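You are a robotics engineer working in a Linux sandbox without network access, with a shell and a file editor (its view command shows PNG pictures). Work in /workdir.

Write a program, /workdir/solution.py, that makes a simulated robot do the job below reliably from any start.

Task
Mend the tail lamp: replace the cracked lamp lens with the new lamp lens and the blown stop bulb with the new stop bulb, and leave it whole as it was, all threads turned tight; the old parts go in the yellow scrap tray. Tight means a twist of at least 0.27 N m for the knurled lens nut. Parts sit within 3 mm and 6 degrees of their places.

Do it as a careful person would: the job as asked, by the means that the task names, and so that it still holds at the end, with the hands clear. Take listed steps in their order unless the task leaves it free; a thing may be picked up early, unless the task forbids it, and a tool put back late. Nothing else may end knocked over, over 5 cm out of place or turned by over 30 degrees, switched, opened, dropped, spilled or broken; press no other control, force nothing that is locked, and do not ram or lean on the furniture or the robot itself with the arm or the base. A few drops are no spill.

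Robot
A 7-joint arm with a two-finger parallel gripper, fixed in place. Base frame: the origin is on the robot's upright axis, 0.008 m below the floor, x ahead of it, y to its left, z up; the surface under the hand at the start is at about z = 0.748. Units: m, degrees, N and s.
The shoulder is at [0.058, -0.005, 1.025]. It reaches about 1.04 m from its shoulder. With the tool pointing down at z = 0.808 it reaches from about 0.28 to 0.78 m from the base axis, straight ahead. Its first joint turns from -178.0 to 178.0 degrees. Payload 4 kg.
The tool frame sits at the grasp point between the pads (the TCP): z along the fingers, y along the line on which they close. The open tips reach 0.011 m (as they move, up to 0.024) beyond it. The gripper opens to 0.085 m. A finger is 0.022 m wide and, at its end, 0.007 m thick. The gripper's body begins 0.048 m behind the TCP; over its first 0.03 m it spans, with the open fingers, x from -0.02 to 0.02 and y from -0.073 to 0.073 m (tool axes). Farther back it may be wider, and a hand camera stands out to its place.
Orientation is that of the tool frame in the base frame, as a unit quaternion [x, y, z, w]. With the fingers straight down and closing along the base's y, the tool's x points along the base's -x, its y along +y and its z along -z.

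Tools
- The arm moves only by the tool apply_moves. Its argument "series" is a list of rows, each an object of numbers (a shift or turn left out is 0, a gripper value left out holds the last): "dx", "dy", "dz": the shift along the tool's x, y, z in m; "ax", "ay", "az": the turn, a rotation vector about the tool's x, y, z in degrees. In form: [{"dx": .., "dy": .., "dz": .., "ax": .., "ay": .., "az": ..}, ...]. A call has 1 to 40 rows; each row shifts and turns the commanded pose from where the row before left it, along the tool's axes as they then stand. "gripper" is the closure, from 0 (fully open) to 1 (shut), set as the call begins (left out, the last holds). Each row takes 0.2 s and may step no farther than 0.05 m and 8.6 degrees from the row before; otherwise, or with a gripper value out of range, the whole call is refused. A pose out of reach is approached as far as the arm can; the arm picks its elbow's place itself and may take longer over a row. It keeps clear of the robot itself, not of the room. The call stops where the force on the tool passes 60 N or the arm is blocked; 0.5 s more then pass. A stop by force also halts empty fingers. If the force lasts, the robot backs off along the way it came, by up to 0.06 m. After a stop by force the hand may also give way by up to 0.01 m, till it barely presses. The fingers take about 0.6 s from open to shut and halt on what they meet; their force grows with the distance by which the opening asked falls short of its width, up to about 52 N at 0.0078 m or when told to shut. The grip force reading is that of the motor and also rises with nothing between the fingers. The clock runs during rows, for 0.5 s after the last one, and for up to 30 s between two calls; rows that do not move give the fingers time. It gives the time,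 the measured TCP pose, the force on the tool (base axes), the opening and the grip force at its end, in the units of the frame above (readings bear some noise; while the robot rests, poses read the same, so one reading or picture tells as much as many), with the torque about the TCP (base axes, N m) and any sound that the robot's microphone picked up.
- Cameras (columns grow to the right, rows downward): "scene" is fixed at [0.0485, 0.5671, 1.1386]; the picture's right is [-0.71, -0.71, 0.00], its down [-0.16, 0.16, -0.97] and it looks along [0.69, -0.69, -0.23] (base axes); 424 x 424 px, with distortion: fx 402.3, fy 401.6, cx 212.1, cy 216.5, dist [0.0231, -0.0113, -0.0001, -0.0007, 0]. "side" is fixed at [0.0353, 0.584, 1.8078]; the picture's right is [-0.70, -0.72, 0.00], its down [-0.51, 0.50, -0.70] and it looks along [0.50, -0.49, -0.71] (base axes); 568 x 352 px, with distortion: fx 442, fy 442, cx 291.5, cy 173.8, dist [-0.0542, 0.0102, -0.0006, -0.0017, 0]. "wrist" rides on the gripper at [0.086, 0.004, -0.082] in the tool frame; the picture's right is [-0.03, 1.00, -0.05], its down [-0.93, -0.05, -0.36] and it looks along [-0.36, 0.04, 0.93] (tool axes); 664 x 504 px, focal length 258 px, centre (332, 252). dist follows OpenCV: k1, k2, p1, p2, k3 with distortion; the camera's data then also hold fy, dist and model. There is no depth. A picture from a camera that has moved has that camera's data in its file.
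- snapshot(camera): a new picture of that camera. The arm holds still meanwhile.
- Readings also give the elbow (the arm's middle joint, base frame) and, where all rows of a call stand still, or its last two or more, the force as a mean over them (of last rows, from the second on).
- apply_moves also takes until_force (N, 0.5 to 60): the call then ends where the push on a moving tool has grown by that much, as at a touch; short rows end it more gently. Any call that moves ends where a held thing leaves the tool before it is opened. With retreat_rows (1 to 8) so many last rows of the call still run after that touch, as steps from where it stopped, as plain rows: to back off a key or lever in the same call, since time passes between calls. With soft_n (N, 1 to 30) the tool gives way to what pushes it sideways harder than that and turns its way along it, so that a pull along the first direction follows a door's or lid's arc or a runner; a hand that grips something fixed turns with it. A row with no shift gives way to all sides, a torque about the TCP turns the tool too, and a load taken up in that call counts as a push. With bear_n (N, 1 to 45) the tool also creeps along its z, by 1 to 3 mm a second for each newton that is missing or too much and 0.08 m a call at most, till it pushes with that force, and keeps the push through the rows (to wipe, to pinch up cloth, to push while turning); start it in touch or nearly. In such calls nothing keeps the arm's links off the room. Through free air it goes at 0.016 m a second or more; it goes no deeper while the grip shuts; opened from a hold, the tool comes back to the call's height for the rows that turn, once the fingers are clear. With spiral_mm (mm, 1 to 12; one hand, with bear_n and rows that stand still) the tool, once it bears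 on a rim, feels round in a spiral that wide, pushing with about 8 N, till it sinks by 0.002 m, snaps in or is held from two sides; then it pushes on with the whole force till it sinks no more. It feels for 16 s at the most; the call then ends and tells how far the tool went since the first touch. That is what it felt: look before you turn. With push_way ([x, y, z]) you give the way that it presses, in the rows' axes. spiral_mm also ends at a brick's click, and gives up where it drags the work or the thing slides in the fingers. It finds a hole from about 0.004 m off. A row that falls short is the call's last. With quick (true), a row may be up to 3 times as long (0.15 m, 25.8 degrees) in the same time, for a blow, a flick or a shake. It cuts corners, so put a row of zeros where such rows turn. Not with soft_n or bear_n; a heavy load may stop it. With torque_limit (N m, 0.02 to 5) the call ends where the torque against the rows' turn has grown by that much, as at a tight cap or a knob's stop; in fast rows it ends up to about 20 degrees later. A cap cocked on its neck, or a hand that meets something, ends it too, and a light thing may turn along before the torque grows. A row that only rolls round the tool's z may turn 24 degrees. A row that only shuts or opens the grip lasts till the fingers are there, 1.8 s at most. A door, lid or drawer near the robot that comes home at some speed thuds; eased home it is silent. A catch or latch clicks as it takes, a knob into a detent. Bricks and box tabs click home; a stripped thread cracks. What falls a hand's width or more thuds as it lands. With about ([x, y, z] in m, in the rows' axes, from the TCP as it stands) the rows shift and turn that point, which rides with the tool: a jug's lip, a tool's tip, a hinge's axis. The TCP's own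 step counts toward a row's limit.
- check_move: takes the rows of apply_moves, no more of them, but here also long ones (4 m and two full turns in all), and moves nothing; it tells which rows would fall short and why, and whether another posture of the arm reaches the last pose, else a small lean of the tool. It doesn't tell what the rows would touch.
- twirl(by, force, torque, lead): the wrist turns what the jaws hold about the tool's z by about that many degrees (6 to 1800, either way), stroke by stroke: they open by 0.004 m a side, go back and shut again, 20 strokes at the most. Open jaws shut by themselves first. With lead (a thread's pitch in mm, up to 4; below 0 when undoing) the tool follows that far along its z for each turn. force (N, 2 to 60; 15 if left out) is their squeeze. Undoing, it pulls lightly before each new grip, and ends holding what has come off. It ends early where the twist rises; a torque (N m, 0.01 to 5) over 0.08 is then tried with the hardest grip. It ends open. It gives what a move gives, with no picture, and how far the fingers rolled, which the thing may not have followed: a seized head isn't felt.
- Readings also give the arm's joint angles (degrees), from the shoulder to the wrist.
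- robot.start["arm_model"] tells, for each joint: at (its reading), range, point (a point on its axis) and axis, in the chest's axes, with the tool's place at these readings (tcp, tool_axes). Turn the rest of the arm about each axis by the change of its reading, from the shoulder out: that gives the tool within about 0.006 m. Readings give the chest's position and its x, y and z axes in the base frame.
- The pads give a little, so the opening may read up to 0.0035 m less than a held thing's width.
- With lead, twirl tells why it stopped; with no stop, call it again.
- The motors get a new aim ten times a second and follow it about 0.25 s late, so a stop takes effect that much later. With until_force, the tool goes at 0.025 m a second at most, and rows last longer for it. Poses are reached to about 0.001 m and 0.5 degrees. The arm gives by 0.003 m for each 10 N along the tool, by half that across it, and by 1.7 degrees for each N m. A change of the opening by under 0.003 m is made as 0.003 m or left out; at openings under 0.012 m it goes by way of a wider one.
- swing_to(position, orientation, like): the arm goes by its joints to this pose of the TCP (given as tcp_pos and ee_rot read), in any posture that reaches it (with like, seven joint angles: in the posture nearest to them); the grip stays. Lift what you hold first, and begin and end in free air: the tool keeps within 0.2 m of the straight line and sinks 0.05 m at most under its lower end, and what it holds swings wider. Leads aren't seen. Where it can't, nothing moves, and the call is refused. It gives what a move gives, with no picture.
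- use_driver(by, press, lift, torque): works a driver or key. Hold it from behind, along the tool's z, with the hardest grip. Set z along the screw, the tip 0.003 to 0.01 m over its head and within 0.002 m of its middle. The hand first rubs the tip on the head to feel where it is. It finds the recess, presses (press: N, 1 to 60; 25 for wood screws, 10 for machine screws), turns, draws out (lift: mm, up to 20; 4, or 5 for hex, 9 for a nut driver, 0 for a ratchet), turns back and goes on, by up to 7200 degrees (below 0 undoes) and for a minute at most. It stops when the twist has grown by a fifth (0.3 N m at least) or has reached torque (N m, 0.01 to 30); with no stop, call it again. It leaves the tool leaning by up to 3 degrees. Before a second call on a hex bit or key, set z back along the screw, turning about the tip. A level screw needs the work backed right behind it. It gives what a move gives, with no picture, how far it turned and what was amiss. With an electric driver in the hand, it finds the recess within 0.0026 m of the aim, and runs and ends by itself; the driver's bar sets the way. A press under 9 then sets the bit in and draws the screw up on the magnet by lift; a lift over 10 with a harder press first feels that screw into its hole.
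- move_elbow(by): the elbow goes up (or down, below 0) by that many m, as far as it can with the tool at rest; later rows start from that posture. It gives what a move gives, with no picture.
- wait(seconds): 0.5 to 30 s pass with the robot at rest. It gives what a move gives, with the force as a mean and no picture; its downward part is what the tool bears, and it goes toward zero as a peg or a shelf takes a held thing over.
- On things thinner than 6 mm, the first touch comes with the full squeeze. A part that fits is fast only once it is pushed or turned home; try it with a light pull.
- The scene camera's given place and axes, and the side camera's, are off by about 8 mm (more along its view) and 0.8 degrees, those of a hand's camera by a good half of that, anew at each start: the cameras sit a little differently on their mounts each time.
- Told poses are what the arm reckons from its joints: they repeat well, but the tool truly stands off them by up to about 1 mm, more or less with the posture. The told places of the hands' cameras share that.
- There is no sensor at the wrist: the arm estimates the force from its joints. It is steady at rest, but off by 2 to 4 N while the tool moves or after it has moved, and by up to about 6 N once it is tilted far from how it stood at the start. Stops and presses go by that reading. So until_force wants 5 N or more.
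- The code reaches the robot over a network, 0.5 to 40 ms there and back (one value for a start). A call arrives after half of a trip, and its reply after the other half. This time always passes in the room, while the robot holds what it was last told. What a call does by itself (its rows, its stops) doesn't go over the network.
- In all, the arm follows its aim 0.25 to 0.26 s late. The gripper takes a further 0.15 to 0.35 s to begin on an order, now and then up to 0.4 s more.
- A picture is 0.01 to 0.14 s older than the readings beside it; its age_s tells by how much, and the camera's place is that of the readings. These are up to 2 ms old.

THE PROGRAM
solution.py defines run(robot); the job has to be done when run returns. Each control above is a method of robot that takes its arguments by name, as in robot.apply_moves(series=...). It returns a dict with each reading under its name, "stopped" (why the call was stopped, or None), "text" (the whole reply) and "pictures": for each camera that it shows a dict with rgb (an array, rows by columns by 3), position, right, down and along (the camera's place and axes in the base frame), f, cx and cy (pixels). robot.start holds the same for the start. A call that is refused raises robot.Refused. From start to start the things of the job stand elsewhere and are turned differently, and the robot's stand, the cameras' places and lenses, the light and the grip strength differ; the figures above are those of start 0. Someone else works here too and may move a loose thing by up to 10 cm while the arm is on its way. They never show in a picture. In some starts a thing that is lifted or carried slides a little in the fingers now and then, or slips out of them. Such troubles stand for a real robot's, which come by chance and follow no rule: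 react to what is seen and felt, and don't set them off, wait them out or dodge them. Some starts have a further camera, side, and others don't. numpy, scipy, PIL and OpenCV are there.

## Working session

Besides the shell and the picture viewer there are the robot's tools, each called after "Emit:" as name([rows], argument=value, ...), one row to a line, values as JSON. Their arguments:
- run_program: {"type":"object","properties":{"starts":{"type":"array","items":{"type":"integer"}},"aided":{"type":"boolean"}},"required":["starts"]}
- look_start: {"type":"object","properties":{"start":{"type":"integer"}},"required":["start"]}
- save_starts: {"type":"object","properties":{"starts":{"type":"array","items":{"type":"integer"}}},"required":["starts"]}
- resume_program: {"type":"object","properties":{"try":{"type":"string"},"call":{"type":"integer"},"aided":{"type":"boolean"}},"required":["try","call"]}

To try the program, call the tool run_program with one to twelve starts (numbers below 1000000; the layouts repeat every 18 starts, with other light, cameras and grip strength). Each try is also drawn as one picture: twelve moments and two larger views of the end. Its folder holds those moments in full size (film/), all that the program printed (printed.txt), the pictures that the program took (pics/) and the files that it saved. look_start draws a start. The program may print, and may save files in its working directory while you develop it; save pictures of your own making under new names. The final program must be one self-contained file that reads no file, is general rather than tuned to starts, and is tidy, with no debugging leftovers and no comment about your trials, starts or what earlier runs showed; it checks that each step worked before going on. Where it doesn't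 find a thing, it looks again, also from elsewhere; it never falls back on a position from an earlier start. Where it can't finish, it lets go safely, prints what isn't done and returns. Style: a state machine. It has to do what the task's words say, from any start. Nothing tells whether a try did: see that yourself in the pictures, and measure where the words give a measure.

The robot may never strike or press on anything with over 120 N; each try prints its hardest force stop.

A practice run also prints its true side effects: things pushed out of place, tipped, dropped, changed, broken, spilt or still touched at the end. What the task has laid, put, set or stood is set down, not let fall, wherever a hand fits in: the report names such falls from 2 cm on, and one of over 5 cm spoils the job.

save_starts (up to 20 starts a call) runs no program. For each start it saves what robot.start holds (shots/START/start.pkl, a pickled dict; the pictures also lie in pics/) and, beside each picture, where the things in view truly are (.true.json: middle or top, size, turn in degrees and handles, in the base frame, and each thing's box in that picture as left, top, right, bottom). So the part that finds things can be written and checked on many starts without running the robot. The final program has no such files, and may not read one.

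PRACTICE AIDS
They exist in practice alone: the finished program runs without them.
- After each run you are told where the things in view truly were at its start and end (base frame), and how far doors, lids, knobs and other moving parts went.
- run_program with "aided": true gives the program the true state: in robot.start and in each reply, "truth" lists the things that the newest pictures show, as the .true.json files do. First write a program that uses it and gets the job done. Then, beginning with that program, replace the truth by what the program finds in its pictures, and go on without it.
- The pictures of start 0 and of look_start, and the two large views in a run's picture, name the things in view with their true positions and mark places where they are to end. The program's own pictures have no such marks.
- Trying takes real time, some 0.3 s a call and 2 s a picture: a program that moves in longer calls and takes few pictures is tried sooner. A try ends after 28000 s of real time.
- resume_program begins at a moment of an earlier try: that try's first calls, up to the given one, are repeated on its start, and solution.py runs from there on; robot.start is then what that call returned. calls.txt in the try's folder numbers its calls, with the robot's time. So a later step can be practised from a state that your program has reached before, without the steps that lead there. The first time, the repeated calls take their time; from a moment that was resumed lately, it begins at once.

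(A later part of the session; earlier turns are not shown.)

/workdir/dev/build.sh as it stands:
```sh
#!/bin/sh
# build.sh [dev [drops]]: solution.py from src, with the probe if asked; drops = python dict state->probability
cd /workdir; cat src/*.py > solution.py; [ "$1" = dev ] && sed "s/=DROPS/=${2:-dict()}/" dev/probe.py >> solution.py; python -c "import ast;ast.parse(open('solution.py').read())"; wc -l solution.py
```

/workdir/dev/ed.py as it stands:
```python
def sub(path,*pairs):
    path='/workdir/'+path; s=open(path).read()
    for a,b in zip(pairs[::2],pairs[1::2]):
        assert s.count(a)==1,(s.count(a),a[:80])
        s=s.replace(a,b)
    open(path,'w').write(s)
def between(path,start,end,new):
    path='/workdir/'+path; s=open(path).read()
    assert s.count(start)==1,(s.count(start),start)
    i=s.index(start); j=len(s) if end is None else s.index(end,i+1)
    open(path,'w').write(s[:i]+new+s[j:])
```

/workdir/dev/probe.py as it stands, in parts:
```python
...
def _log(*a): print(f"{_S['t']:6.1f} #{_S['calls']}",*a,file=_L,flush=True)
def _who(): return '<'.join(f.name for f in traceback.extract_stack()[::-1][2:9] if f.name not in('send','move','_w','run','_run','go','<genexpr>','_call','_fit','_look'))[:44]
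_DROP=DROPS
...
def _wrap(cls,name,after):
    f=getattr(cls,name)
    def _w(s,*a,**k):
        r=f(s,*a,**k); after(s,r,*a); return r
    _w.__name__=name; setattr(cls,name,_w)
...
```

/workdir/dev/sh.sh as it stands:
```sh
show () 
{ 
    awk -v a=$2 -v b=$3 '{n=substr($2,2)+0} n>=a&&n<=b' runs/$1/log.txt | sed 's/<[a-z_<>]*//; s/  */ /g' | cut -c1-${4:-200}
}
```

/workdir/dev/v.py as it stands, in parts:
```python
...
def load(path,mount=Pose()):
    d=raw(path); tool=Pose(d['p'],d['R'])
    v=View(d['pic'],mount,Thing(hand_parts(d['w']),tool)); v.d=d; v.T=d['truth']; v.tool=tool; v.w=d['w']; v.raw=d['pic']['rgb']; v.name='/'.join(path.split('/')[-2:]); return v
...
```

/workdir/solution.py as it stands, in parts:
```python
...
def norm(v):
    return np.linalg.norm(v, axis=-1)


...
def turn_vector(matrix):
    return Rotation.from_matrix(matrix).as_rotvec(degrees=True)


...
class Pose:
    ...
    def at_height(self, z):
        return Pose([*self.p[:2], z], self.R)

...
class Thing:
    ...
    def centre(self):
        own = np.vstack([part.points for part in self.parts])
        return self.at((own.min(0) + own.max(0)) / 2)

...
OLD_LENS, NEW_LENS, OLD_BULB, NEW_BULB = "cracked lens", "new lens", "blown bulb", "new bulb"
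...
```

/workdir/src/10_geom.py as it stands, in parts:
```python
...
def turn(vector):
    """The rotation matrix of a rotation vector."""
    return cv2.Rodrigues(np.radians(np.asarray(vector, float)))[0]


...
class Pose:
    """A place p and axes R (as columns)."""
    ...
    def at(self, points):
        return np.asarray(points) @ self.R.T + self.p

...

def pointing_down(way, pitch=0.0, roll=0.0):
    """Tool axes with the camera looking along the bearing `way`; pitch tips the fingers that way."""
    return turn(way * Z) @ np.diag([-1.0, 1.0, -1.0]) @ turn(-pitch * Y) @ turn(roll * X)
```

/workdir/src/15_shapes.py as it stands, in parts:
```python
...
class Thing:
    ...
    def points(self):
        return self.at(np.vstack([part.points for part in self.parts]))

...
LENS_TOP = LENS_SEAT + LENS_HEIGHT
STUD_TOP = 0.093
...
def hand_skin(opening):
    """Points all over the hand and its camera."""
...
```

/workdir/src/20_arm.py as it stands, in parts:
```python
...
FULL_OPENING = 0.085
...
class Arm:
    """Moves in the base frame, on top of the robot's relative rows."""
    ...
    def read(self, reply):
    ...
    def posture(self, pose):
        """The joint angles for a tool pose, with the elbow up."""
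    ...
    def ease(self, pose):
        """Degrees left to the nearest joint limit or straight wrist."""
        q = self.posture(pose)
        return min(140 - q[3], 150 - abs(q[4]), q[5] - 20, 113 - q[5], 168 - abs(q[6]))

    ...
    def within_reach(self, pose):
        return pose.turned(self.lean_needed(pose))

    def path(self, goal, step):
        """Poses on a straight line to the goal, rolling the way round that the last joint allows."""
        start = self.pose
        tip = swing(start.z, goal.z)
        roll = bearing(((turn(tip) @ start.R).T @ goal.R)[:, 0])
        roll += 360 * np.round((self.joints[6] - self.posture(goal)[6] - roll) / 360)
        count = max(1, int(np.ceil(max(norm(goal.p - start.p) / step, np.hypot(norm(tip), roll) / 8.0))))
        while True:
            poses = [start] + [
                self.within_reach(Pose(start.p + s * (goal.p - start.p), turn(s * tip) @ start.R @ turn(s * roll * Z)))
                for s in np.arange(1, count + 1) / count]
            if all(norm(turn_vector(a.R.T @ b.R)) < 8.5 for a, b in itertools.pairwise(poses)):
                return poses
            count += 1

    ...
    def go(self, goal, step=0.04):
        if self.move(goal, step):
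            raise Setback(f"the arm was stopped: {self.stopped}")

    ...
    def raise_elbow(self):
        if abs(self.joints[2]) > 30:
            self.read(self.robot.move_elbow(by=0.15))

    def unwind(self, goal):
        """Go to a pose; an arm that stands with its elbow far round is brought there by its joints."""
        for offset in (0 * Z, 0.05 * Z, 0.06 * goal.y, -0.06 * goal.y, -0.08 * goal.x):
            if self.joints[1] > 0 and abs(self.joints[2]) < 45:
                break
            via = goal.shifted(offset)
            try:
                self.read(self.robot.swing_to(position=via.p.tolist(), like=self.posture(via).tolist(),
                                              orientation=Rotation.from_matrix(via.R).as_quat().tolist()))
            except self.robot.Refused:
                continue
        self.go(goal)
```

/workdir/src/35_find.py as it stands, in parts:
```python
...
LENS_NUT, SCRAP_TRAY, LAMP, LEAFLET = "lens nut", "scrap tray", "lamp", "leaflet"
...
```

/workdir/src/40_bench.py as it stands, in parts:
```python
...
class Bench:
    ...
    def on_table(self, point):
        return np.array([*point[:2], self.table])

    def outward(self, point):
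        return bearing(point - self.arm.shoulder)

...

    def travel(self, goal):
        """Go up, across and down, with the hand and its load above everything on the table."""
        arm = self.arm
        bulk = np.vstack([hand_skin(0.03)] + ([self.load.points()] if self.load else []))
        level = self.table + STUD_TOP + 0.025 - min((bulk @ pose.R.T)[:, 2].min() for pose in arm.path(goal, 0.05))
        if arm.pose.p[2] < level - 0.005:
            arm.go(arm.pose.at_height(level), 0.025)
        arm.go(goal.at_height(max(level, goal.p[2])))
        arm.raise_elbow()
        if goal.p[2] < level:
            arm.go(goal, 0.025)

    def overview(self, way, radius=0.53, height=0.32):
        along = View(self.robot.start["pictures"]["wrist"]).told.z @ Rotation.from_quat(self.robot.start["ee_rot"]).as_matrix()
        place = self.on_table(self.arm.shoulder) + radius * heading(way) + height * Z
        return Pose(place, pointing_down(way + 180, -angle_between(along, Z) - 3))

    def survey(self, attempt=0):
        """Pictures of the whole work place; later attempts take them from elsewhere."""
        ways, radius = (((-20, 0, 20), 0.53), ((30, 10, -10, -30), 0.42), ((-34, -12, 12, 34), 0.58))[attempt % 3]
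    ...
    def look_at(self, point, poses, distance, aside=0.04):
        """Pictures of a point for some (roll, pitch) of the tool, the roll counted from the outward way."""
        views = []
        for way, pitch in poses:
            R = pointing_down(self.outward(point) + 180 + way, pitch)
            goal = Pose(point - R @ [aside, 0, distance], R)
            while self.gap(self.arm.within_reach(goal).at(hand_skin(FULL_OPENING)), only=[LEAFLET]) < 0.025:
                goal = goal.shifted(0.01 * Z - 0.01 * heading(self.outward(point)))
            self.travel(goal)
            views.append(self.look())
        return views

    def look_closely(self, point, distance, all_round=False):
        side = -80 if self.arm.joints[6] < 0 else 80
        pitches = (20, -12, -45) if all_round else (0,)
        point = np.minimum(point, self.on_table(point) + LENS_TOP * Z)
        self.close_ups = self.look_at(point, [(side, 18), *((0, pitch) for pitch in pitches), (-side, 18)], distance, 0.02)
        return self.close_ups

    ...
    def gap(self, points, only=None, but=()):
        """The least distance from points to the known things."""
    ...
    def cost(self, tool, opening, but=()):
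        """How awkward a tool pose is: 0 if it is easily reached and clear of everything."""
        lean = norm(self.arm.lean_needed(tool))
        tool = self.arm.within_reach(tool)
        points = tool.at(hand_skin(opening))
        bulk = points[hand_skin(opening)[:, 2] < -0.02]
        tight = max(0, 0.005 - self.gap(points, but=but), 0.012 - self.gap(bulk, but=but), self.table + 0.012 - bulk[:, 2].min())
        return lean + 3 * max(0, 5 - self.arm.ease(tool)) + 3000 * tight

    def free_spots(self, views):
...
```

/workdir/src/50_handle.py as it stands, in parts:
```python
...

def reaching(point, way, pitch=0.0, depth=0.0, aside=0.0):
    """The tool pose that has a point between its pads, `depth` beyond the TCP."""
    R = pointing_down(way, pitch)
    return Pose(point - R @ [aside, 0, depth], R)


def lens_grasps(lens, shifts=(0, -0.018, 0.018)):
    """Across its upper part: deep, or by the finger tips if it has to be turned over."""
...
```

```bash
cd /workdir && python - <<'E'
import glob,re
for d in sorted(glob.glob('runs/0[12]*')):
    try: L=open(d+'/log.txt').read().splitlines()
    except: continue
    for i,l in enumerate(L):
        m=re.search(r'q \[(-?\d+), (-?\d+), (-?\d+)\]',l)
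        if m and int(m[2])<0 and i>8:
            print('##',d)
            if d>'runs/019':
                for k in L[i-5:i+2]: print(re.sub(r'\s+',' ',k)[:170])
            break
E
grep -n "short" runs/025_start61/calls.txt | head -3 | cut -c1-400; head -c 600 runs/025_start61/calls.txt
```

```text
## runs/025_start58
 223.8 #112 travel<look_at<look_closely<locate 2 [616.5 -15.6 891.1] F [-0.8, 0.5, 0.0] Tz -0.09 w 0.0181 0.1 q [-4, 98, -1] 
 225.4 #113 travel<look_at<look_closely<locate 5 [561.6 -13.5 891.4] F [1.1, -0.7, -0.8] Tz -0.06 w 0.0181 0.0 q [-5, 38, -4] 
 226.4 #114 travel<look_at<look_closely<locate 2 [561.2 -13.8 851.7] F [2.1, -1.1, -0.4] Tz 0.07 w 0.0181 0.1 q [-4, 31, -4] 
 226.4 #115 LOOK 15 look_at<look_closely<locate<fetch_nut [ 8.8 7.3 14.3]
 227.4 #116 travel<look_at<look_closely<locate 2 [560.7 -13.6 891.5] F [0.3, -0.9, -2.2] Tz 0.01 w 0.0181 0.0 q [-5, 38, -3] 
 229.2 #117 travel<look_at<look_closely<locate 5 [517.1 -12.4 890.7] F [2.5, -0.5, -2.2] Tz 0.18 w 0.0181 0.0 q [4, -30, -4] 
 231.4 #118 travel<look_at<look_closely<locate 4 [517. -12.5 815.7] F [1.9, 0.4, -3.7] Tz -0.11 w 0.0181 0.1 q [-34, -55, 29] 
## runs/025_start60
 201.2 #100 travel<look_at<look_closely<locate 2 [635.7 190.1 878.6] F [-0.4, -1.0, -3.7] Tz 0.01 w 0.0176 0.0 q [-2, 110, 0] 
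 203.2 #101 travel<look_at<look_closely<locate 4 [583.1 171.6 878.8] F [0.9, -0.6, -0.7] Tz 0.05 w 0.0176 0.1 q [-4, 40, -3] 
 204.1 #102 travel<look_at<look_closely<locate 2 [583.1 173.3 839. ] F [0.6, 0.1, -0.6] Tz -0.02 w 0.0176 0.0 q [-3, 35, -3] 
 204.1 #103 LOOK 15 look_at<look_closely<locate<fetch_nut [-5.9 7.9 10. ]
 205.2 #104 travel<look_at<look_closely<locate 2 [582.5 173.2 879.2] F [0.4, 0.0, -2.1] Tz 0.14 w 0.0176 0.0 q [-4, 41, -3] 
 206.9 #105 travel<look_at<look_closely<locate 5 [541.5 158.3 878.6] F [0.5, -0.5, 0.0] Tz 0.0 w 0.0176 0.0 q [3, -28, -3] 
 208.3 #106 travel<look_at<look_closely<locate 4 [541.3 159. 802.2] F [-0.3, 0.3, 0.9] Tz 0.08 w 0.0176 0.0 q [3, -44, -3] 
## runs/025_start61
 217.0 #117 travel<look_at<look_closely<locate 6 [ 615.4 -192.8 887.2] F [2.4, 0.6, -1.0] Tz -0.11 w 0.0188 0.1 q [44, 25, -174] 
 217.9 #118 raise_elbow<travel<look_at<look_closely<loca 0 {'by': 0.15} [ 615.6 -192.8 887.6] F [0.6, 0.4, -0.9] Tz -0.11 w 0.0188 0.0 q [39, 22, -175] 
 221.4 #119 travel<look_at<look_closely<locate 14 [ 605. -187.1 834.7] F [-6.3, 6.7, 23.3] Tz 0.04 w 0.0192 5.6 q [3, 29, -176] 
 221.4 #120 LOOK 16 look_at<look_closely<locate<fetch_nut [ 8.7 2.3 18.6]
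 222.5 #121 travel<look_at<look_closely<locate 3 [ 605.2 -190. 872.8] F [0.6, 0.6, 0.1] Tz -0.16 w 0.0188 0.3 q [2, 18, -176] 
 225.5 #122 travel<look_at<look_closely<locate 12 [ 689. -206. 886.6] F [-0.9, 0.1, 0.1] Tz 0.14 w 0.0188 0.0 q [-11, -90, -113] 
 234.3 #123 travel<look_at<look_closely<locate 40 [ 689.2 -205.6 861.2] F [-0.6, 2.8, -1.0] Tz 0.17 w 0.0188 0.1 q [-84, -107, 175] 
## runs/025_start62
 213.4 #106 travel<look_at<look_closely<locate 4 [357.4 311.2 881. ] F [0.8, -0.7, 0.6] Tz 0.02 w 0.0189 0.1 q [-31, 34, -24] 
 214.6 #107 raise_elbow<travel<look_at<look_closely<loca 0 {'by': 0.15} [357.7 311.5 881.1] F [0.5, -0.7, 0.1] Tz 0.05 w 0.0189 0.0 q [-20, 32, -15] 
 215.5 #108 travel<look_at<look_closely<locate 2 [356.2 311.6 842.2] F [0.5, -0.6, 2.3] Tz 0.09 w 0.0189 0.1 q [-16, 24, -18] 
 215.5 #109 LOOK 15 look_at<look_closely<locate<fetch_nut [ 1.9 -4.7 18.2]
 216.5 #110 travel<look_at<look_closely<locate 2 [355.8 311.5 881.3] F [1.2, -0.2, 0.3] Tz 0.0 w 0.0189 0.0 q [-20, 31, -15] 
 218.3 #111 travel<look_at<look_closely<locate 5 [335.4 289.2 880.7] F [2.0, 0.8, 1.1] Tz 0.07 w 0.0189 0.0 q [9, -17, -11] 
 219.4 #112 travel<look_at<look_closely<locate 4 [335.2 288.9 878.9] F [3.4, -0.4, 2.5] Tz 0.21 w 0.0189 0.1 q [-6, -17, 5] 
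## runs/025_start63
 556.1 #298 LOOK 51 look_at<look_closely<locate<fetch_lens [-2.1 -4.1 12.9]
 558.8 #299 travel<look_at<look_closely<locate 11 [ 633.4 -287.6 941.9] F [0.3, 0.1, 0.8] Tz -0.18 w 0.0632 0.0 q [-10, 106, -2] 
 558.8 #300 LOOK 52 look_at<look_closely<locate<fetch_lens [-1.8 -4.2 13.4]
 560.7 #301 travel<look_at<look_closely<locate 3 [ 541.6 -241.8 937.4] F [-0.3, -0.6, 0.8] Tz -0.06 w 0.0632 0.1 q [-19, 49, -11] 
 560.7 #302 LOOK 53 look_at<look_closely<locate<fetch_lens [-1.5 -4.3 12.9]
 562.8 #303 travel<look_at<look_closely<locate 5 [ 464.1 -203.4 878.7] F [0.2, 0.4, -0.2] Tz 0.05 w 0.0632 0.0 q [16, -34, -13] 
 563.5 #304 travel<look_at<look_closely<locate 1 [ 464.5 -201.8 876.4] F [1.0, 0.0, -0.2] Tz 0.0 w 0.0632 0.1 q [2, -35, -2] 
## runs/025_start64
 221.2 #110 travel<look_at<look_closely<locate 40 [ 524.7 -180.1 895.2] F [-1.6, 1.6, 1.5] Tz -0.02 w 0.0173 0.0 q [31, 20, -175] 
 222.9 #111 travel<look_at<look_closely<locate 6 [ 519.7 -180.4 895.2] F [-0.4, 2.3, 1.8] Tz -0.09 w 0.0173 0.0 q [1, 24, -176] 
 223.6 #112 travel<look_at<look_closely<locate 3 [ 520.2 -179.3 883.8] F [-3.0, 1.9, 2.1] Tz 0.1 w 0.0173 0.1 q [2, 27, -175] 
 223.6 #113 LOOK 16 look_at<look_closely<locate<fetch_nut [ 1. -0.7 10.7]
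 224.4 #114 travel<look_at<look_closely<locate 1 [ 519.6 -179.1 892.8] F [-1.1, 0.3, 0.2] Tz -0.01 w 0.0173 0.0 q [2, 25, -175] 
 227.4 #115 travel<look_at<look_closely<locate 12 [ 602.3 -197.7 892.8] F [-1.2, 2.1, 2.5] Tz 0.33 w 0.0173 0.0 q [-7, -76, -118] 
 236.2 #116 travel<look_at<look_closely<locate 40 [ 601.7 -198.7 872.7] F [0.3, 1.0, 1.6] Tz 0.09 w 0.0173 0.0 q [-78, -103, 175] 
1 4.2 s apply_moves
2 4.9 s apply_moves
3 4.9 s snapshot
4 6.5 s apply_moves
5 6.5 s snapshot
6 8.0 s apply_moves
7 9.9 s move_elbow
8 9.9 s snapshot
9 15.3 s apply_moves
10 15.3 s snapshot
11 18.3 s apply_moves
12 19.0 s apply_moves
13 19.0 s snapshot
14 22.0 s apply_moves
15 22.0 s snapshot
16 24.3 s apply_moves
17 25.0 s apply_moves
18 25.0 s snapshot
19 25.8 s apply_moves
20 29.5 s apply_moves
21 30.2 s apply_moves
22 30.2 s snapshot
23 30.9 s apply_moves
24 34.8 s apply_moves
25 35.5 s apply_moves
26 35.5 s snapshot
27 47.3 s apply_moves
28 54.2 s apply_moves
29 55.2 s move_elbow
30 55.9 
```

```bash
cd /workdir && . dev/sh.sh; show 025_start58 424 462 200; tail -30 dev/probe.py | tail -14
```

```text
 791.5 #424 travel 11 [566.5 -23.6 891.9] F [3.4, -0.9, -1.0] Tz 0.23 w 0.064 0.0 q [-54, -67, 87] 
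 792.9 #425 raise_elbow 0 {'by': 0.15} [566.6 -23.1 892. ] F [2.1, -0.2, -0.7] Tz 0.22 w 0.064 0.1 q [-35, -64, 100] 
 793.8 #426 travel 2 [566.6 -23.1 860.4] F [2.2, 0.8, -2.0] Tz 0.19 w 0.064 0.0 q [-41, -61, 96] 
 793.8 #427 LOOK 76 look_at [ 9.2 7.4 14.3]
 793.8 #427 CAND lens nut ['err [-0.3 0.1 -1.1] tilt 0.0/0 sup 0.67 sc 0.89']
 793.8 #427 GRASP lens nut cost 0.0 demerit 0.0 lean 0.0 bench 0.0 0.038 [-1. 45. 0. 94. -0. 41. 1.]
 795.8 #428 rest 1 {'gripper': 0.553} [566.3 -23.6 860.8] F [2.7, -0.1, -1.0] Tz 0.09 w 0.0379 0.1 q [-41, -61, 96] 
 796.7 #429 travel 2 [566.4 -24.4 892.4] F [2.2, 0.2, -1.5] Tz 0.11 w 0.0379 0.2 q [-49, -66, 90] 
 799.5 #430 travel 11 [563.3 -9.7 891.7] F [1.5, -0.1, -1.6] Tz 0.05 w 0.0379 0.2 q [-65, -73, 144] 
 801.7 #431 raise_elbow 0 {'by': 0.15} [563.2 -9.7 892. ] F [1.9, 0.3, -3.0] Tz 0.04 w 0.0379 0.1 q [-19, -59, 170] 
 802.8 #432 travel 3 [564.3 -11.3 835.9] F [1.5, 1.2, -0.4] Tz 0.03 w 0.0379 0.0 q [-27, -52, 162] 
 802.8 #433 LOOK 77 pick [ 8.8 7.3 14.5]
 802.8 #433 FIT confirm moved [-0.2 0.5 -0.3] [ 0. 0. -1.2] sup 0.70
 803.6 #434 settle 1 [563.2 -11. 835.7] F [1.1, -0.1, -0.6] Tz 0.16 w 0.0379 0.0 q [-29, -52, 161] 
 804.3 #435 settle 1 [563.5 -10.7 835.9] F [1.0, -0.6, -1.2] Tz 0.11 w 0.0379 0.0 q [-31, -53, 160] 
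 807.4 #436 close_on 13 {'until_force': 8} [563.3 -10.3 774.7] F [2.3, 0.4, -1.9] Tz 0.1 w 0.0379 0.1 q [-38, -49, 149] 
 808.1 #437 settle 1 [563.9 -10.5 775. ] F [2.1, 0.2, -1.7] Tz 0.06 w 0.0379 0.1 q [-38, -50, 150] 
 809.2 #438 rest 1 {'gripper': 0.792} [563.7 -10.2 775.1] F [1.5, 0.6, -0.6] Tz 0.08 w 0.0239 30.4 q [-38, -49, 149] 
 810.7 #439 rise 5 [563.9 -10.5 816.1] F [0.3, 1.0, -2.4] Tz -0.05 w 0.0239 29.9 q [-41, -54, 151] 
 810.7 #440 LOOK 78 pick [ 9.3 7.1 14.7]
 810.7 #440 HOLD lens nut before err [-0.3 -0.5 0.3] tilt 0.0/0 after err [-0.2 -0.6 1. ] tilt 0.3/0 [-0. -0.2 27.5] sup 0.75
 810.7 #440 STATE start_nut cpu 156
 812.6 #441 travel 4 [564.2 -11. 892.1] F [1.1, 0.6, -2.9] Tz 0.05 w 0.0239 30.4 q [-48, -65, 153] 
 814.9 #442 travel 16 [614.1 -29.9 891.7] F [-0.1, -0.3, -2.0] Tz -0.08 w 0.0239 29.8 q [-114, -114, 175] 
 815.8 #443 raise_elbow 0 {'by': 0.15} [614.1 -30. 892. ] F [0.2, -0.1, -2.3] Tz -0.01 w 0.0239 30.4 q [-113, -114, 175] 
 816.5 #444 travel 11 [614.1 -29.8 892. ] F [0.2, -0.2, -2.2] Tz -0.01 w 0.0239 30.1 q [-113, -114, 175] 
 816.5 #445 LOOK 79 fit_on_lamp [ 9.2 7.1 14.3]
 816.5 #445 HOLD lens nut before err [ 0.1 -0.2 1.1] tilt 0.1/0 after err [-0.5 -0.3 1.2] tilt 0.5/0 [-0.7 -0.2 27.5] sup 0.78
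 817.6 #446 settle 11 [614.1 -29.8 892. ] F [0.2, -0.1, -2.3] Tz -0.01 w 0.0239 29.9 q [-113, -114, 175] 
 818.3 #447 settle 11 [614.1 -29.8 892. ] F [0.2, 0.0, -2.4] Tz -0.01 w 0.0239 29.9 q [-113, -114, 175] 
 819.0 #448 settle 11 [614.1 -29.8 892. ] F [0.2, -0.1, -2.2] Tz 0.0 w 0.0239 30.1 q [-113, -114, 175] 
 819.7 #449 settle 11 [614.1 -29.8 892. ] F [0.1, -0.1, -2.3] Tz -0.01 w 0.0239 29.9 q [-113, -114, 175] 
 822.6 #450 touch_down 12 {'until_force': 6} [614.9 -30.3 846.4] F [0.8, 0.0, -2.1] Tz 0.01 w 0.0239 30.1 q [-99, -101, 175] 
 823.3 #451 rest 1 {'gripper': 1.0} [614.8 -30. 846.3] F [0.8, 0.0, -2.1] Tz 0.01 w 0.0239 30.2 q [-99, -101, 175] 
 824.0 #452 rise 1 [614.9 -30.1 844. ] F [-0.1, -0.2, -1.5] Tz 0.03 w 0.0239 30.1 q [-99, -100, 175] 
 831.5 #453 roll 33 {'torque_limit': 0.3} [613.6 -29.7 844.5] F [1.0, 1.5, -2.3] Tz 0.12 w 0.0239 30.3 q [-78, -84, -80] 
 838.7 #454 rise 40 [613.7 -29.4 844.3] F [0.7, 0.1, -1.8] Tz 0.12 w 0.0239 30.4 q [-105, -106, 175] 
 839.4 #455 rise 5 [613.7 -29.5 844.4] F [0.6, 0.3, -2.1] Tz 0.15 w 0.0239 29.8 q [-105, -106, 175] 
 840.2 #456 rise 1 [613.4 -29.6 847.3] F [1.2, 0.5, -2.5] Tz 0.11 w 0.0239 30.1 q [-106, -107, 175] 
 840.9 #457 rise 1 [613.5 -30.1 850.1] F [0.3, 0.6, -2.6] Tz -0.01 w 0.0239 30.6 q [-108, -108, 175] 
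 842.0 #458 rise 2 [612.4 -30.7 869.4] F [1.5, -0.2, -2.8] Tz 0.06 w 0.0239 30.0 q [-110, -110, 176] 
 842.0 #458 EXC start_nut Setback('the thread has not taken') 
 842.0 #458 STATE start_nut cpu 157
 842.7 #459 travel 1 [612.5 -30.6 869.6] F [1.5, -0.3, -2.9] Tz 0.07 w 0.0239 30.0 q [-110, -110, 176] 
 843.4 #460 travel 11 [612.4 -30.6 869.5] F [1.5, 0.0, -3.0] Tz 0.06 w 0.0239 30.4 q [-110, -110, 176] 
 844.2 #461 raise_elbow 0 {'by': 0.15} [612.4 -30.6 869.5] F [1.5, -0.1, -2.9] Tz 0.06 w 0.0239 29.8 q [-110, -110, 176] 
 844.9 #462 travel 11 [612.4 -30.6 869.5] F [1.6, -0.1, -3.0] Tz 0.07 w 0.0239 29.7 q [-110, -110, 176] 
def _state(name):
    f=getattr(Job,name)
    def _w(s,*a,**k):
        if not a and sys._getframe(1).f_code.co_name=='run': _log('STATE',name,f'cpu {time.process_time():.0f}'); _S['state']=name
        try: return f(s,*a,**k)
        except Exception as e:
            _log('EXC',name,repr(e),'' if isinstance(e,Setback) else traceback.format_exc()); raise
    _w.__name__=name; setattr(Job,name,_w)
for _n,_f in list(vars(Job).items()):
    if callable(_f) and _n not in('run','__init__'): _state(_n)
def run(robot):
    for t in robot.start.get('truth') or []: _S['T'][t['name']]=t
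    _S.update(due=None,once=set(),rng=np.random.default_rng(int(abs(sum(robot.start['pictures']['scene']['position']))*1e6)))
    _S['job']=Job(_R(robot)); _S['job'].run(); _log('END')
```

```bash
cd /workdir && cat dev/ed.py && python - <<'E'
exec(open('dev/ed.py').read())
sub('src/40_bench.py','''        for way, pitch in poses:
            R = pointing_down(self.outward(point) + 180 + way, pitch)
            goal = Pose(point - R @ [aside, 0, distance], R)
            while self.gap(self.arm.within_reach(goal).at(hand_skin(FULL_OPENING)), only=[LEAFLET]) < 0.025:
''','''        for way, pitch in poses:
            goals = [reaching(point, self.outward(point) + 180 + way, share * pitch, distance, aside) for share in (1, 0.5, 0)]
            goal = max(goals, key=lambda goal: min(0, self.arm.ease(self.arm.within_reach(goal))))
            while self.gap(self.arm.within_reach(goal).at(hand_skin(FULL_OPENING))) < 0.025:
''','''        pitches = (20, -12, -45) if all_round else (0,)
        point = np.minimum(point, self.on_table(point) + LENS_TOP * Z)
        self.close_ups = self.look_at(point, [(side, 18), *((0, pitch) for pitch in pitches), (-side, 18)], distance, 0.02)
''','''        poses = [(side, 18), (0, 20), (0, -12), (-side, 18), (-2 * side, 6)] if all_round else [(side, 18), (0, 0), (-side, 18)]
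        self.close_ups = self.look_at(np.minimum(point, self.on_table(point) + LENS_TOP * Z), poses, distance, 0.02)
''','''        arm = self.arm
        bulk = np.vstack''','''        arm = self.arm
        if arm.joints[5] < 0:
            arm.unwind(self.overview(self.outward(arm.pose.p)))
        bulk = np.vstack''')
sub('src/50_handle.py','''def reaching(point, way, pitch=0.0, depth=0.0, aside=0.0):
    """The tool pose that has a point between its pads, `depth` beyond the TCP."""
    R = pointing_down(way, pitch)
    return Pose(point - R @ [aside, 0, depth], R)


''','')
sub('src/10_geom.py','''def pointing_down(way, pitch=0.0, roll=0.0):''','def pointing_down(way, pitch=0.0):',''' @ turn(-pitch * Y) @ turn(roll * X)
''',''' @ turn(-pitch * Y)


def reaching(point, way, pitch=0.0, depth=0.0, aside=0.0):
    """The tool pose that has a point `depth` beyond the TCP and `aside` toward the camera."""
    R = pointing_down(way, pitch)
    return Pose(point - R @ [aside, 0, depth], R)
''')
E
python - <<'E'
import glob,re,collections
# how far joint 2 leans and joint 3 turns in normal work; first swing
for d in sorted(glob.glob('/workdir/runs/020*')):
    L=open(d+'/log.txt').read().splitlines()
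    q=[tuple(map(int,m.groups())) for l in L[4:] if (m:=re.search(r'q \[(-?\d+), (-?\d+), (-?\d+)\]',l))]
    print(d[-8:],'q3',min(a[0] for a in q),max(a[0] for a in q),'q6',min(a[1] for a in q),max(a[1] for a in q),'q7',min(a[2] for a in q),max(a[2] for a in q), sum('unwind' in l and ' 0 ' in l for l in L))
E
```

```text
def sub(path,*pairs):
    path='/workdir/'+path; s=open(path).read()
    for a,b in zip(pairs[::2],pairs[1::2]):
        assert s.count(a)==1,(s.count(a),a[:80])
        s=s.replace(a,b)
    open(path,'w').write(s)
def between(path,start,end,new):
    path='/workdir/'+path; s=open(path).read()
    assert s.count(start)==1,(s.count(start),start)
    i=s.index(start); j=len(s) if end is None else s.index(end,i+1)
    open(path,'w').write(s[:i]+new+s[j:])
_start44 q3 -60 59 q6 32 99 q7 -126 128 0
_start45 q3 -63 62 q6 32 103 q7 -142 117 0
_start46 q3 -66 64 q6 30 101 q7 -121 132 1
_start47 q3 -63 62 q6 28 103 q7 -136 123 1
_start48 q3 -60 64 q6 30 96 q7 -122 121 1
_start49 q3 -54 52 q6 36 102 q7 -131 138 0
_start50 q3 -57 56 q6 35 114 q7 -134 127 0
_start51 q3 -68 62 q6 0 99 q7 -120 124 1
_start52 q3 -65 59 q6 32 103 q7 -124 138 0
_start53 q3 -62 60 q6 31 106 q7 -139 122 0
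_start54 q3 -58 60 q6 34 106 q7 -143 121 0
_start55 q3 -70 63 q6 28 114 q7 -148 125 0
```

```bash
cd /workdir && grep -E "q \[-?[0-9]+, (0|[0-9]|1[0-9]), " runs/020_start51/log.txt | cut -c1-170 | head -5; head -8 runs/020_start51/log.txt | cut -c1-170; python - <<'E'
exec(open('dev/ed.py').read())
sub('src/40_bench.py','(-2 * side, 6)','(-1.8 * side, 6)','''            arm.unwind(self.overview(self.outward(arm.pose.p)))
''','''            arm.go(arm.pose.at_height(self.overview(0).p[2]))
            arm.unwind(self.overview(self.outward(arm.pose.p)))
''')
sub('src/20_arm.py','''        roll += 360 * np.round((self.joints[6] - self.posture(goal)[6] - roll) / 360)
''','''        if self.joints[5] > 0:
            roll += 360 * np.round((self.joints[6] - self.posture(goal)[6] - roll) / 360)
''','''an arm that stands with its elbow far round is brought''','''an arm with its elbow far round or its wrist bent back is brought''',
'if self.joints[1] > 0 and abs(self.joints[2]) < 45:','if self.joints[1] > 0 and abs(self.joints[2]) < 45 and self.joints[5] > 0:')
sub('dev/probe.py','''def _state(name):''','''_go0=Arm.go
def _go(s,goal,*a):
    _go0(s,goal,*a); g=s.within_reach(goal); e=norm(g.p-s.pose.p); r=norm(turn_vector(g.R.T@s.pose.R))
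    if e>0.005 or r>4: _log('SHORT',_who(),round(e*1000,1),round(r,1),s.joints.round())
_go.__name__='go'; Arm.go=_go
def _flip(s,r):
    if _DROP.get('flip'):
        b=s.bench; p=b.things[NEW_BULB].centre()+0.06*Z
        for pitch in (0,-60): b.travel(reaching(p,b.outward(p)+180,pitch,0.1,0.02))
        _log('FLIPPED',s.arm.joints)
_wrap(Job,'find_parts',_flip)
def _state(name):''',"'run','_run','go',","'run','_run','go','_go',")
E
sh dev/build.sh dev "dict(flip=1,unscrew_nut=1,fetch_lens=1,delay=(1.5,4))"; grep -n "_DROP=" runs/025_start58/solution.py
```

```text
 258.6 #144   travel<offer<insert_bulb 12  [646.1  61.4 893.1] F [3.7, -0.2, -0.3] Tz -0.17 w 0.0235 46.2 q [28, 15, 84] 
 259.7 #145   travel<offer<insert_bulb 3  [647.5  61.3 831.4] F [1.7, 0.1, -0.6] Tz 0.09 w 0.0235 46.4 q [37, 3, 76] 
 261.1 #147   settle<offer<insert_bulb 1  [646.5  61.7 823. ] F [2.5, 0.1, 0.7] Tz -0.14 w 0.0235 47.1 q [38, 2, 76] 
 261.8 #148   settle<offer<insert_bulb 1  [647.1  60.8 822.7] F [3.3, 0.7, 0.3] Tz -0.08 w 0.0235 46.7 q [38, 2, 76] 
 262.7 #149   settle<offer<insert_bulb 1  [647.4  62.  823.8] F [1.4, -1.9, -1.1] Tz 0.07 w 0.0235 46.3 q [36, 3, 76] 
   0.0 #0 STATE find_lamp cpu 0
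   7.9 #1   unwind<find_lamp<<module><_run_code 0  [ 572.6 -133.2 1065.2] F [1.0, 0.6, -1.8] Tz -0.03 w 0.0851 0.0 q [-3, 34, -1] 
   8.8 #2   unwind<find_lamp 1  [ 573.2 -134.  1065.3] F [1.6, 0.7, -0.6] Tz -0.15 w 0.0851 0.1 q [-4, 34, 0] 
   9.5 #3   travel<survey<find_lamp 1  [ 573.1 -132.5 1064.1] F [1.8, -0.6, -1.6] Tz 0.06 w 0.0851 0.1 q [-3, 34, -1] 
   9.5 #4 LOOK 1 survey<find_lamp<<module><_run_code [-2.4  1.3  5.2]
  11.9 #5   travel<survey<find_lamp 5  [ 587.3   48.7 1066. ] F [1.7, -1.6, -1.0] Tz 0.26 w 0.0851 0.0 q [-12, 35, -2] 
  11.9 #6 LOOK 2 survey<find_lamp<<module><_run_code [-2.6  1.3  5.3]
  13.5 #7   travel<survey<find_lamp 5  [ 538.5  229.1 1064.8] F [0.2, -1.6, -0.4] Tz 0.07 w 0.0851 0.0 q [-20, 35, -7] 
1634 solution.py
1541:_DROP=dict(unscrew_nut=1,fetch_lens=1,delay=(1.5,4))
```

```bash
cd /workdir && python - <<'E'
exec(open('dev/ed.py').read())
between('src/40_bench.py','    def travel(self, goal):','    def overview(','''    def travel(self, goal):
        """Go up, across and down, with the hand and its load above everything on the table."""
        arm = self.arm
        bulk = np.vstack([hand_skin(0.03)] + ([self.load.points()] if self.load else []))
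        level = self.table + STUD_TOP + 0.025 - min((bulk @ pose.R.T)[:, 2].min() for pose in arm.path(goal, 0.05))
        above = goal.at_height(max(level, goal.p[2]))
        if arm.pose.p[2] < level - 0.005:
            arm.go(arm.pose.at_height(level), 0.025)
        arm.go(above)
        arm.raise_elbow()
        if arm.joints[5] < 0:
            high = self.overview(self.outward(goal.p))
            arm.go(arm.pose.at_height(high.p[2]))
            arm.unwind(high)
            arm.go(above)
        if goal.p[2] < level:
            arm.go(goal, 0.025)

''')
sub('src/40_bench.py','''        return lean + 3 * max(0, 5 - self.arm.ease(tool)) + 3000 * tight
''','''        ease = self.arm.ease(tool)
        return lean + 3 * max(0, 5 - ease) + 0.1 * max(0, 20 - ease) + 3000 * tight
''')
E
sh dev/build.sh dev "dict(flip=1,unscrew_nut=1,fetch_lens=1,delay=(1.5,4))"
```

```text
1638 solution.py
```

Emit:
run_program(starts=[58,60,61,62,63,64], aided=true)

```text
start 58: the program ran to its end; ended at 2758 s after 1302 calls; force stops 0; side effects: none; picture: runs/026_start58/film.png
truly, at the start (base frame, m): new lamp lens middle [0.751, 0.14, 0.775], turned -122.0 degrees; new stop bulb middle [0.594, -0.129, 0.76], turned -88.0 degrees; knurled lens nut middle [0.723, -0.072, 0.842], turned -78.0 degrees; cracked lamp lens middle [0.723, -0.072, 0.807], turned -78.0 degrees; yellow scrap tray top [0.779, -0.333, 0.753], turned -91.0 degrees; bulb holder block middle [0.598, 0.196, 0.755], turned -28.0 degrees
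truly, at the end (base frame, m): new lamp lens middle [0.751, 0.14, 0.775], turned -122.0 degrees; new stop bulb middle [0.503, -0.198, 0.76], turned -24.0 degrees; knurled lens nut middle [0.579, -0.17, 0.761], turned 51.0 degrees; cracked lamp lens middle [0.723, -0.072, 0.807], turned -78.0 degrees; yellow scrap tray top [0.779, -0.333, 0.753], turned -91.0 degrees; yellow scrap tray middle [0.779, -0.333, 0.763], turned -91.0 degrees
unscrew_nut: the fingers closed to 0.0000 m on a thing 0.0240 m wide
park_nut: it slipped out of the fingers
fetch_nut: the arm was stopped: stopped in row 2: the arm was blocked; the commanded pose is now the measured one
fetch_nut: the lens nut is nowhere to be seen
fetch_nut: the fingers met something above the lens nut
fetch_nut: the fingers met something above the lens nut
fetch_nut: the lens nut is nowhere to be seen
Not done: the cracked lens is not in the scrap tray.
Not done: the blown bulb is not in the scrap tray.
Not done: the new bulb is not home in its socket.
Not done: the new lens is not on the lamp.
Not done: the lens nut is not tight on the new lens.

start 60: the program ran to its end; ended at 1055 s after 573 calls; force stops 0; side effects: none; picture: runs/026_start60/film.png
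truly, at the start (base frame, m): new lamp lens middle [0.706, 0.336, 0.761], turned -63.0 degrees; new stop bulb middle [0.573, 0.288, 0.746], turned -29.0 degrees; knurled lens nut middle [0.674, 0.226, 0.83], turned -52.0 degrees; cracked lamp lens middle [0.674, 0.226, 0.795], turned -52.0 degrees; yellow scrap tray top [0.866, 0.021, 0.74], turned -47.0 degrees; bulb holder block middle [0.463, 0.411, 0.742], turned -101.0 degrees
truly, at the end (base frame, m): new lamp lens middle [0.675, 0.227, 0.795], turned -52.0 degrees; new stop bulb middle [0.653, 0.254, 0.795], turned 80.0 degrees; knurled lens nut middle [0.674, 0.226, 0.83], turned 165.0 degrees; cracked lamp lens middle [0.833, 0.014, 0.766], turned -47.0 degrees; blown stop bulb middle [0.872, 0.099, 0.759], turned -158.0 degrees; yellow scrap tray top [0.866, 0.021, 0.74], turned -47.0 degrees; yellow scrap tray middle [0.866, 0.021, 0.751], turned -47.0 degrees; bulb holder block middle [0.463, 0.411, 0.742], turned -101.0 degrees
park_nut: it slipped out of the fingers
seat_lens: it slipped out of the fingers

start 61: the program ran to its end; ended at 148 s after 109 calls; force stops 0; side effects: none; picture: runs/026_start61/film.png
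truly, at the start (base frame, m): new lamp lens middle [0.753, -0.134, 0.762], turned 71.0 degrees; new stop bulb middle [0.555, -0.323, 0.747], turned -147.0 degrees; knurled lens nut middle [0.642, -0.246, 0.831], turned -97.0 degrees; cracked lamp lens middle [0.642, -0.246, 0.796], turned -97.0 degrees; yellow scrap tray top [0.639, -0.496, 0.74], turned -102.0 degrees
truly, at the end (base frame, m): new lamp lens middle [0.753, -0.134, 0.762], turned 71.0 degrees; new stop bulb middle [0.555, -0.323, 0.747], turned -147.0 degrees; knurled lens nut middle [0.642, -0.246, 0.831], turned -97.0 degrees; cracked lamp lens middle [0.642, -0.246, 0.796], turned -97.0 degrees; yellow scrap tray top [0.639, -0.496, 0.74], turned -102.0 degrees; yellow scrap tray middle [0.639, -0.496, 0.752], turned -102.0 degrees; bulb holder block middle [0.569, -0.001, 0.743], turned -56.0 degrees
unscrew_nut: the fingers closed to 0.0000 m on a thing 0.0242 m wide
unscrew_nut: the fingers closed to 0.0000 m on a thing 0.0242 m wide
unscrew_nut: the fingers closed to 0.0000 m on a thing 0.0242 m wide
unscrew_nut: the fingers closed to 0.0000 m on a thing 0.0242 m wide
unscrew_nut: the fingers closed to 0.0000 m on a thing 0.0242 m wide
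Not done: the cracked lens is not in the scrap tray.
Not done: the blown bulb is not in the scrap tray.
Not done: the new bulb is not home in its socket.
Not done: the new lens is not on the lamp.
Not done: the lens nut is not tight on the new lens.

start 62: the program ran to its end; ended at 595 s after 262 calls; force stops 0; side effects: none; picture: runs/026_start62/film.png
truly, at the start (base frame, m): new lamp lens middle [0.519, 0.251, 0.763], turned -91.0 degrees; new stop bulb middle [0.519, 0.554, 0.748], turned 116.0 degrees; knurled lens nut middle [0.603, 0.376, 0.833], turned -43.0 degrees; cracked lamp lens middle [0.603, 0.376, 0.797], turned -43.0 degrees; yellow scrap tray top [0.797, 0.211, 0.741], turned -45.0 degrees
truly, at the end (base frame, m): new lamp lens middle [0.52, 0.232, 0.763], turned -86.0 degrees; new stop bulb middle [0.519, 0.554, 0.748], turned 116.0 degrees; amber flasher bulb middle [0.629, 0.351, 0.797], turned -43.0 degrees; knurled lens nut middle [0.634, 0.101, 0.749], turned -149.0 degrees; cracked lamp lens middle [0.795, 0.211, 0.767], turned 165.0 degrees; blown stop bulb middle [0.577, 0.4, 0.797], turned -43.0 degrees; yellow scrap tray top [0.797, 0.211, 0.741], turned -45.0 degrees; bulb holder block middle [0.456, 0.486, 0.743], turned 7.0 degrees; yellow scrap tray middle [0.797, 0.211, 0.752], turned -45.0 degrees; leaflet middle [0.696, 0.588, 0.867], turned -45.0 degrees
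park_nut: it slipped out of the fingers
check_scrap: the scrap tray is nowhere to be seen
check_scrap: 'scrap tray'
check_scrap: 'scrap tray'
check_scrap: 'scrap tray'
check_scrap: 'scrap tray'
Not done: the cracked lens is not in the scrap tray.
Not done: the blown bulb is not in the scrap tray.
Not done: the new bulb is not home in its socket.
Not done: the new lens is not on the lamp.
Not done: the lens nut is not tight on the new lens.

start 63: the program ran to its end; ended at 1477 s after 733 calls; force stops 0; side effects: none; picture: runs/026_start63/film.png
truly, at the start (base frame, m): new lamp lens middle [0.656, 0.369, 0.761], turned 42.0 degrees; new stop bulb middle [0.553, -0.022, 0.746], turned -166.0 degrees; knurled lens nut middle [0.7, -0.003, 0.828], turned -83.0 degrees; cracked lamp lens middle [0.7, -0.003, 0.793], turned -83.0 degrees; yellow scrap tray top [0.764, -0.287, 0.739], turned -76.0 degrees
truly, at the end (base frame, m): new lamp lens middle [0.656, 0.369, 0.761], turned 42.0 degrees; new stop bulb middle [0.553, -0.022, 0.746], turned -166.0 degrees; amber flasher bulb middle [0.704, -0.038, 0.794], turned -83.0 degrees; knurled lens nut middle [0.581, -0.245, 0.747], turned -56.0 degrees; cracked lamp lens middle [0.72, -0.15, 0.761], turned -155.0 degrees; blown stop bulb middle [0.696, 0.031, 0.794], turned -83.0 degrees; yellow scrap tray top [0.764, -0.287, 0.739], turned -76.0 degrees; leaflet middle [0.922, -0.029, 0.877], turned -79.0 degrees; yellow scrap tray middle [0.764, -0.287, 0.75], turned -76.0 degrees; bulb holder block middle [0.677, 0.224, 0.741], turned -52.0 degrees
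park_nut: it slipped out of the fingers
check_scrap: it slipped out of the fingers
check_scrap: the fingers closed to 0.0460 m on a thing 0.0521 m wide
Not done: the cracked lens is not in the scrap tray.
Not done: the blown bulb is not in the scrap tray.
Not done: the new bulb is not home in its socket.
Not done: the new lens is not on the lamp.
Not done: the lens nut is not tight on the new lens.

start 64: the program ran to its end; ended at 1635 s after 858 calls; force stops 0; side effects: none; picture: runs/026_start64/film.png
truly, at the start (base frame, m): new lamp lens middle [0.738, -0.014, 0.769], turned 78.0 degrees; new stop bulb middle [0.695, -0.115, 0.754], turned 83.0 degrees; knurled lens nut middle [0.641, -0.224, 0.835], turned -98.0 degrees; cracked lamp lens middle [0.641, -0.224, 0.801], turned -98.0 degrees; yellow scrap tray top [0.622, -0.487, 0.748], turned -83.0 degrees; bulb holder block middle [0.629, 0.052, 0.75], turned -142.0 degrees
truly, at the end (base frame, m): new lamp lens middle [0.642, -0.223, 0.801], turned -98.0 degrees; new stop bulb middle [0.646, -0.19, 0.801], turned 45.0 degrees; knurled lens nut middle [0.641, -0.224, 0.835], turned -3.0 degrees; cracked lamp lens middle [0.593, -0.476, 0.773], turned 97.0 degrees; blown stop bulb middle [0.645, -0.423, 0.767], turned 180.0 degrees; yellow scrap tray top [0.622, -0.487, 0.748], turned -83.0 degrees; yellow scrap tray middle [0.622, -0.487, 0.76], turned -83.0 degrees
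park_nut: it slipped out of the fingers
seat_lens: it slipped out of the fingers
seat_lens: it slipped out of the fingers
fetch_lens: the new lens does not sit in the fingers as it should
fetch_lens: the new lens is no longer where it was
right_lens: it slipped out of the fingers
```

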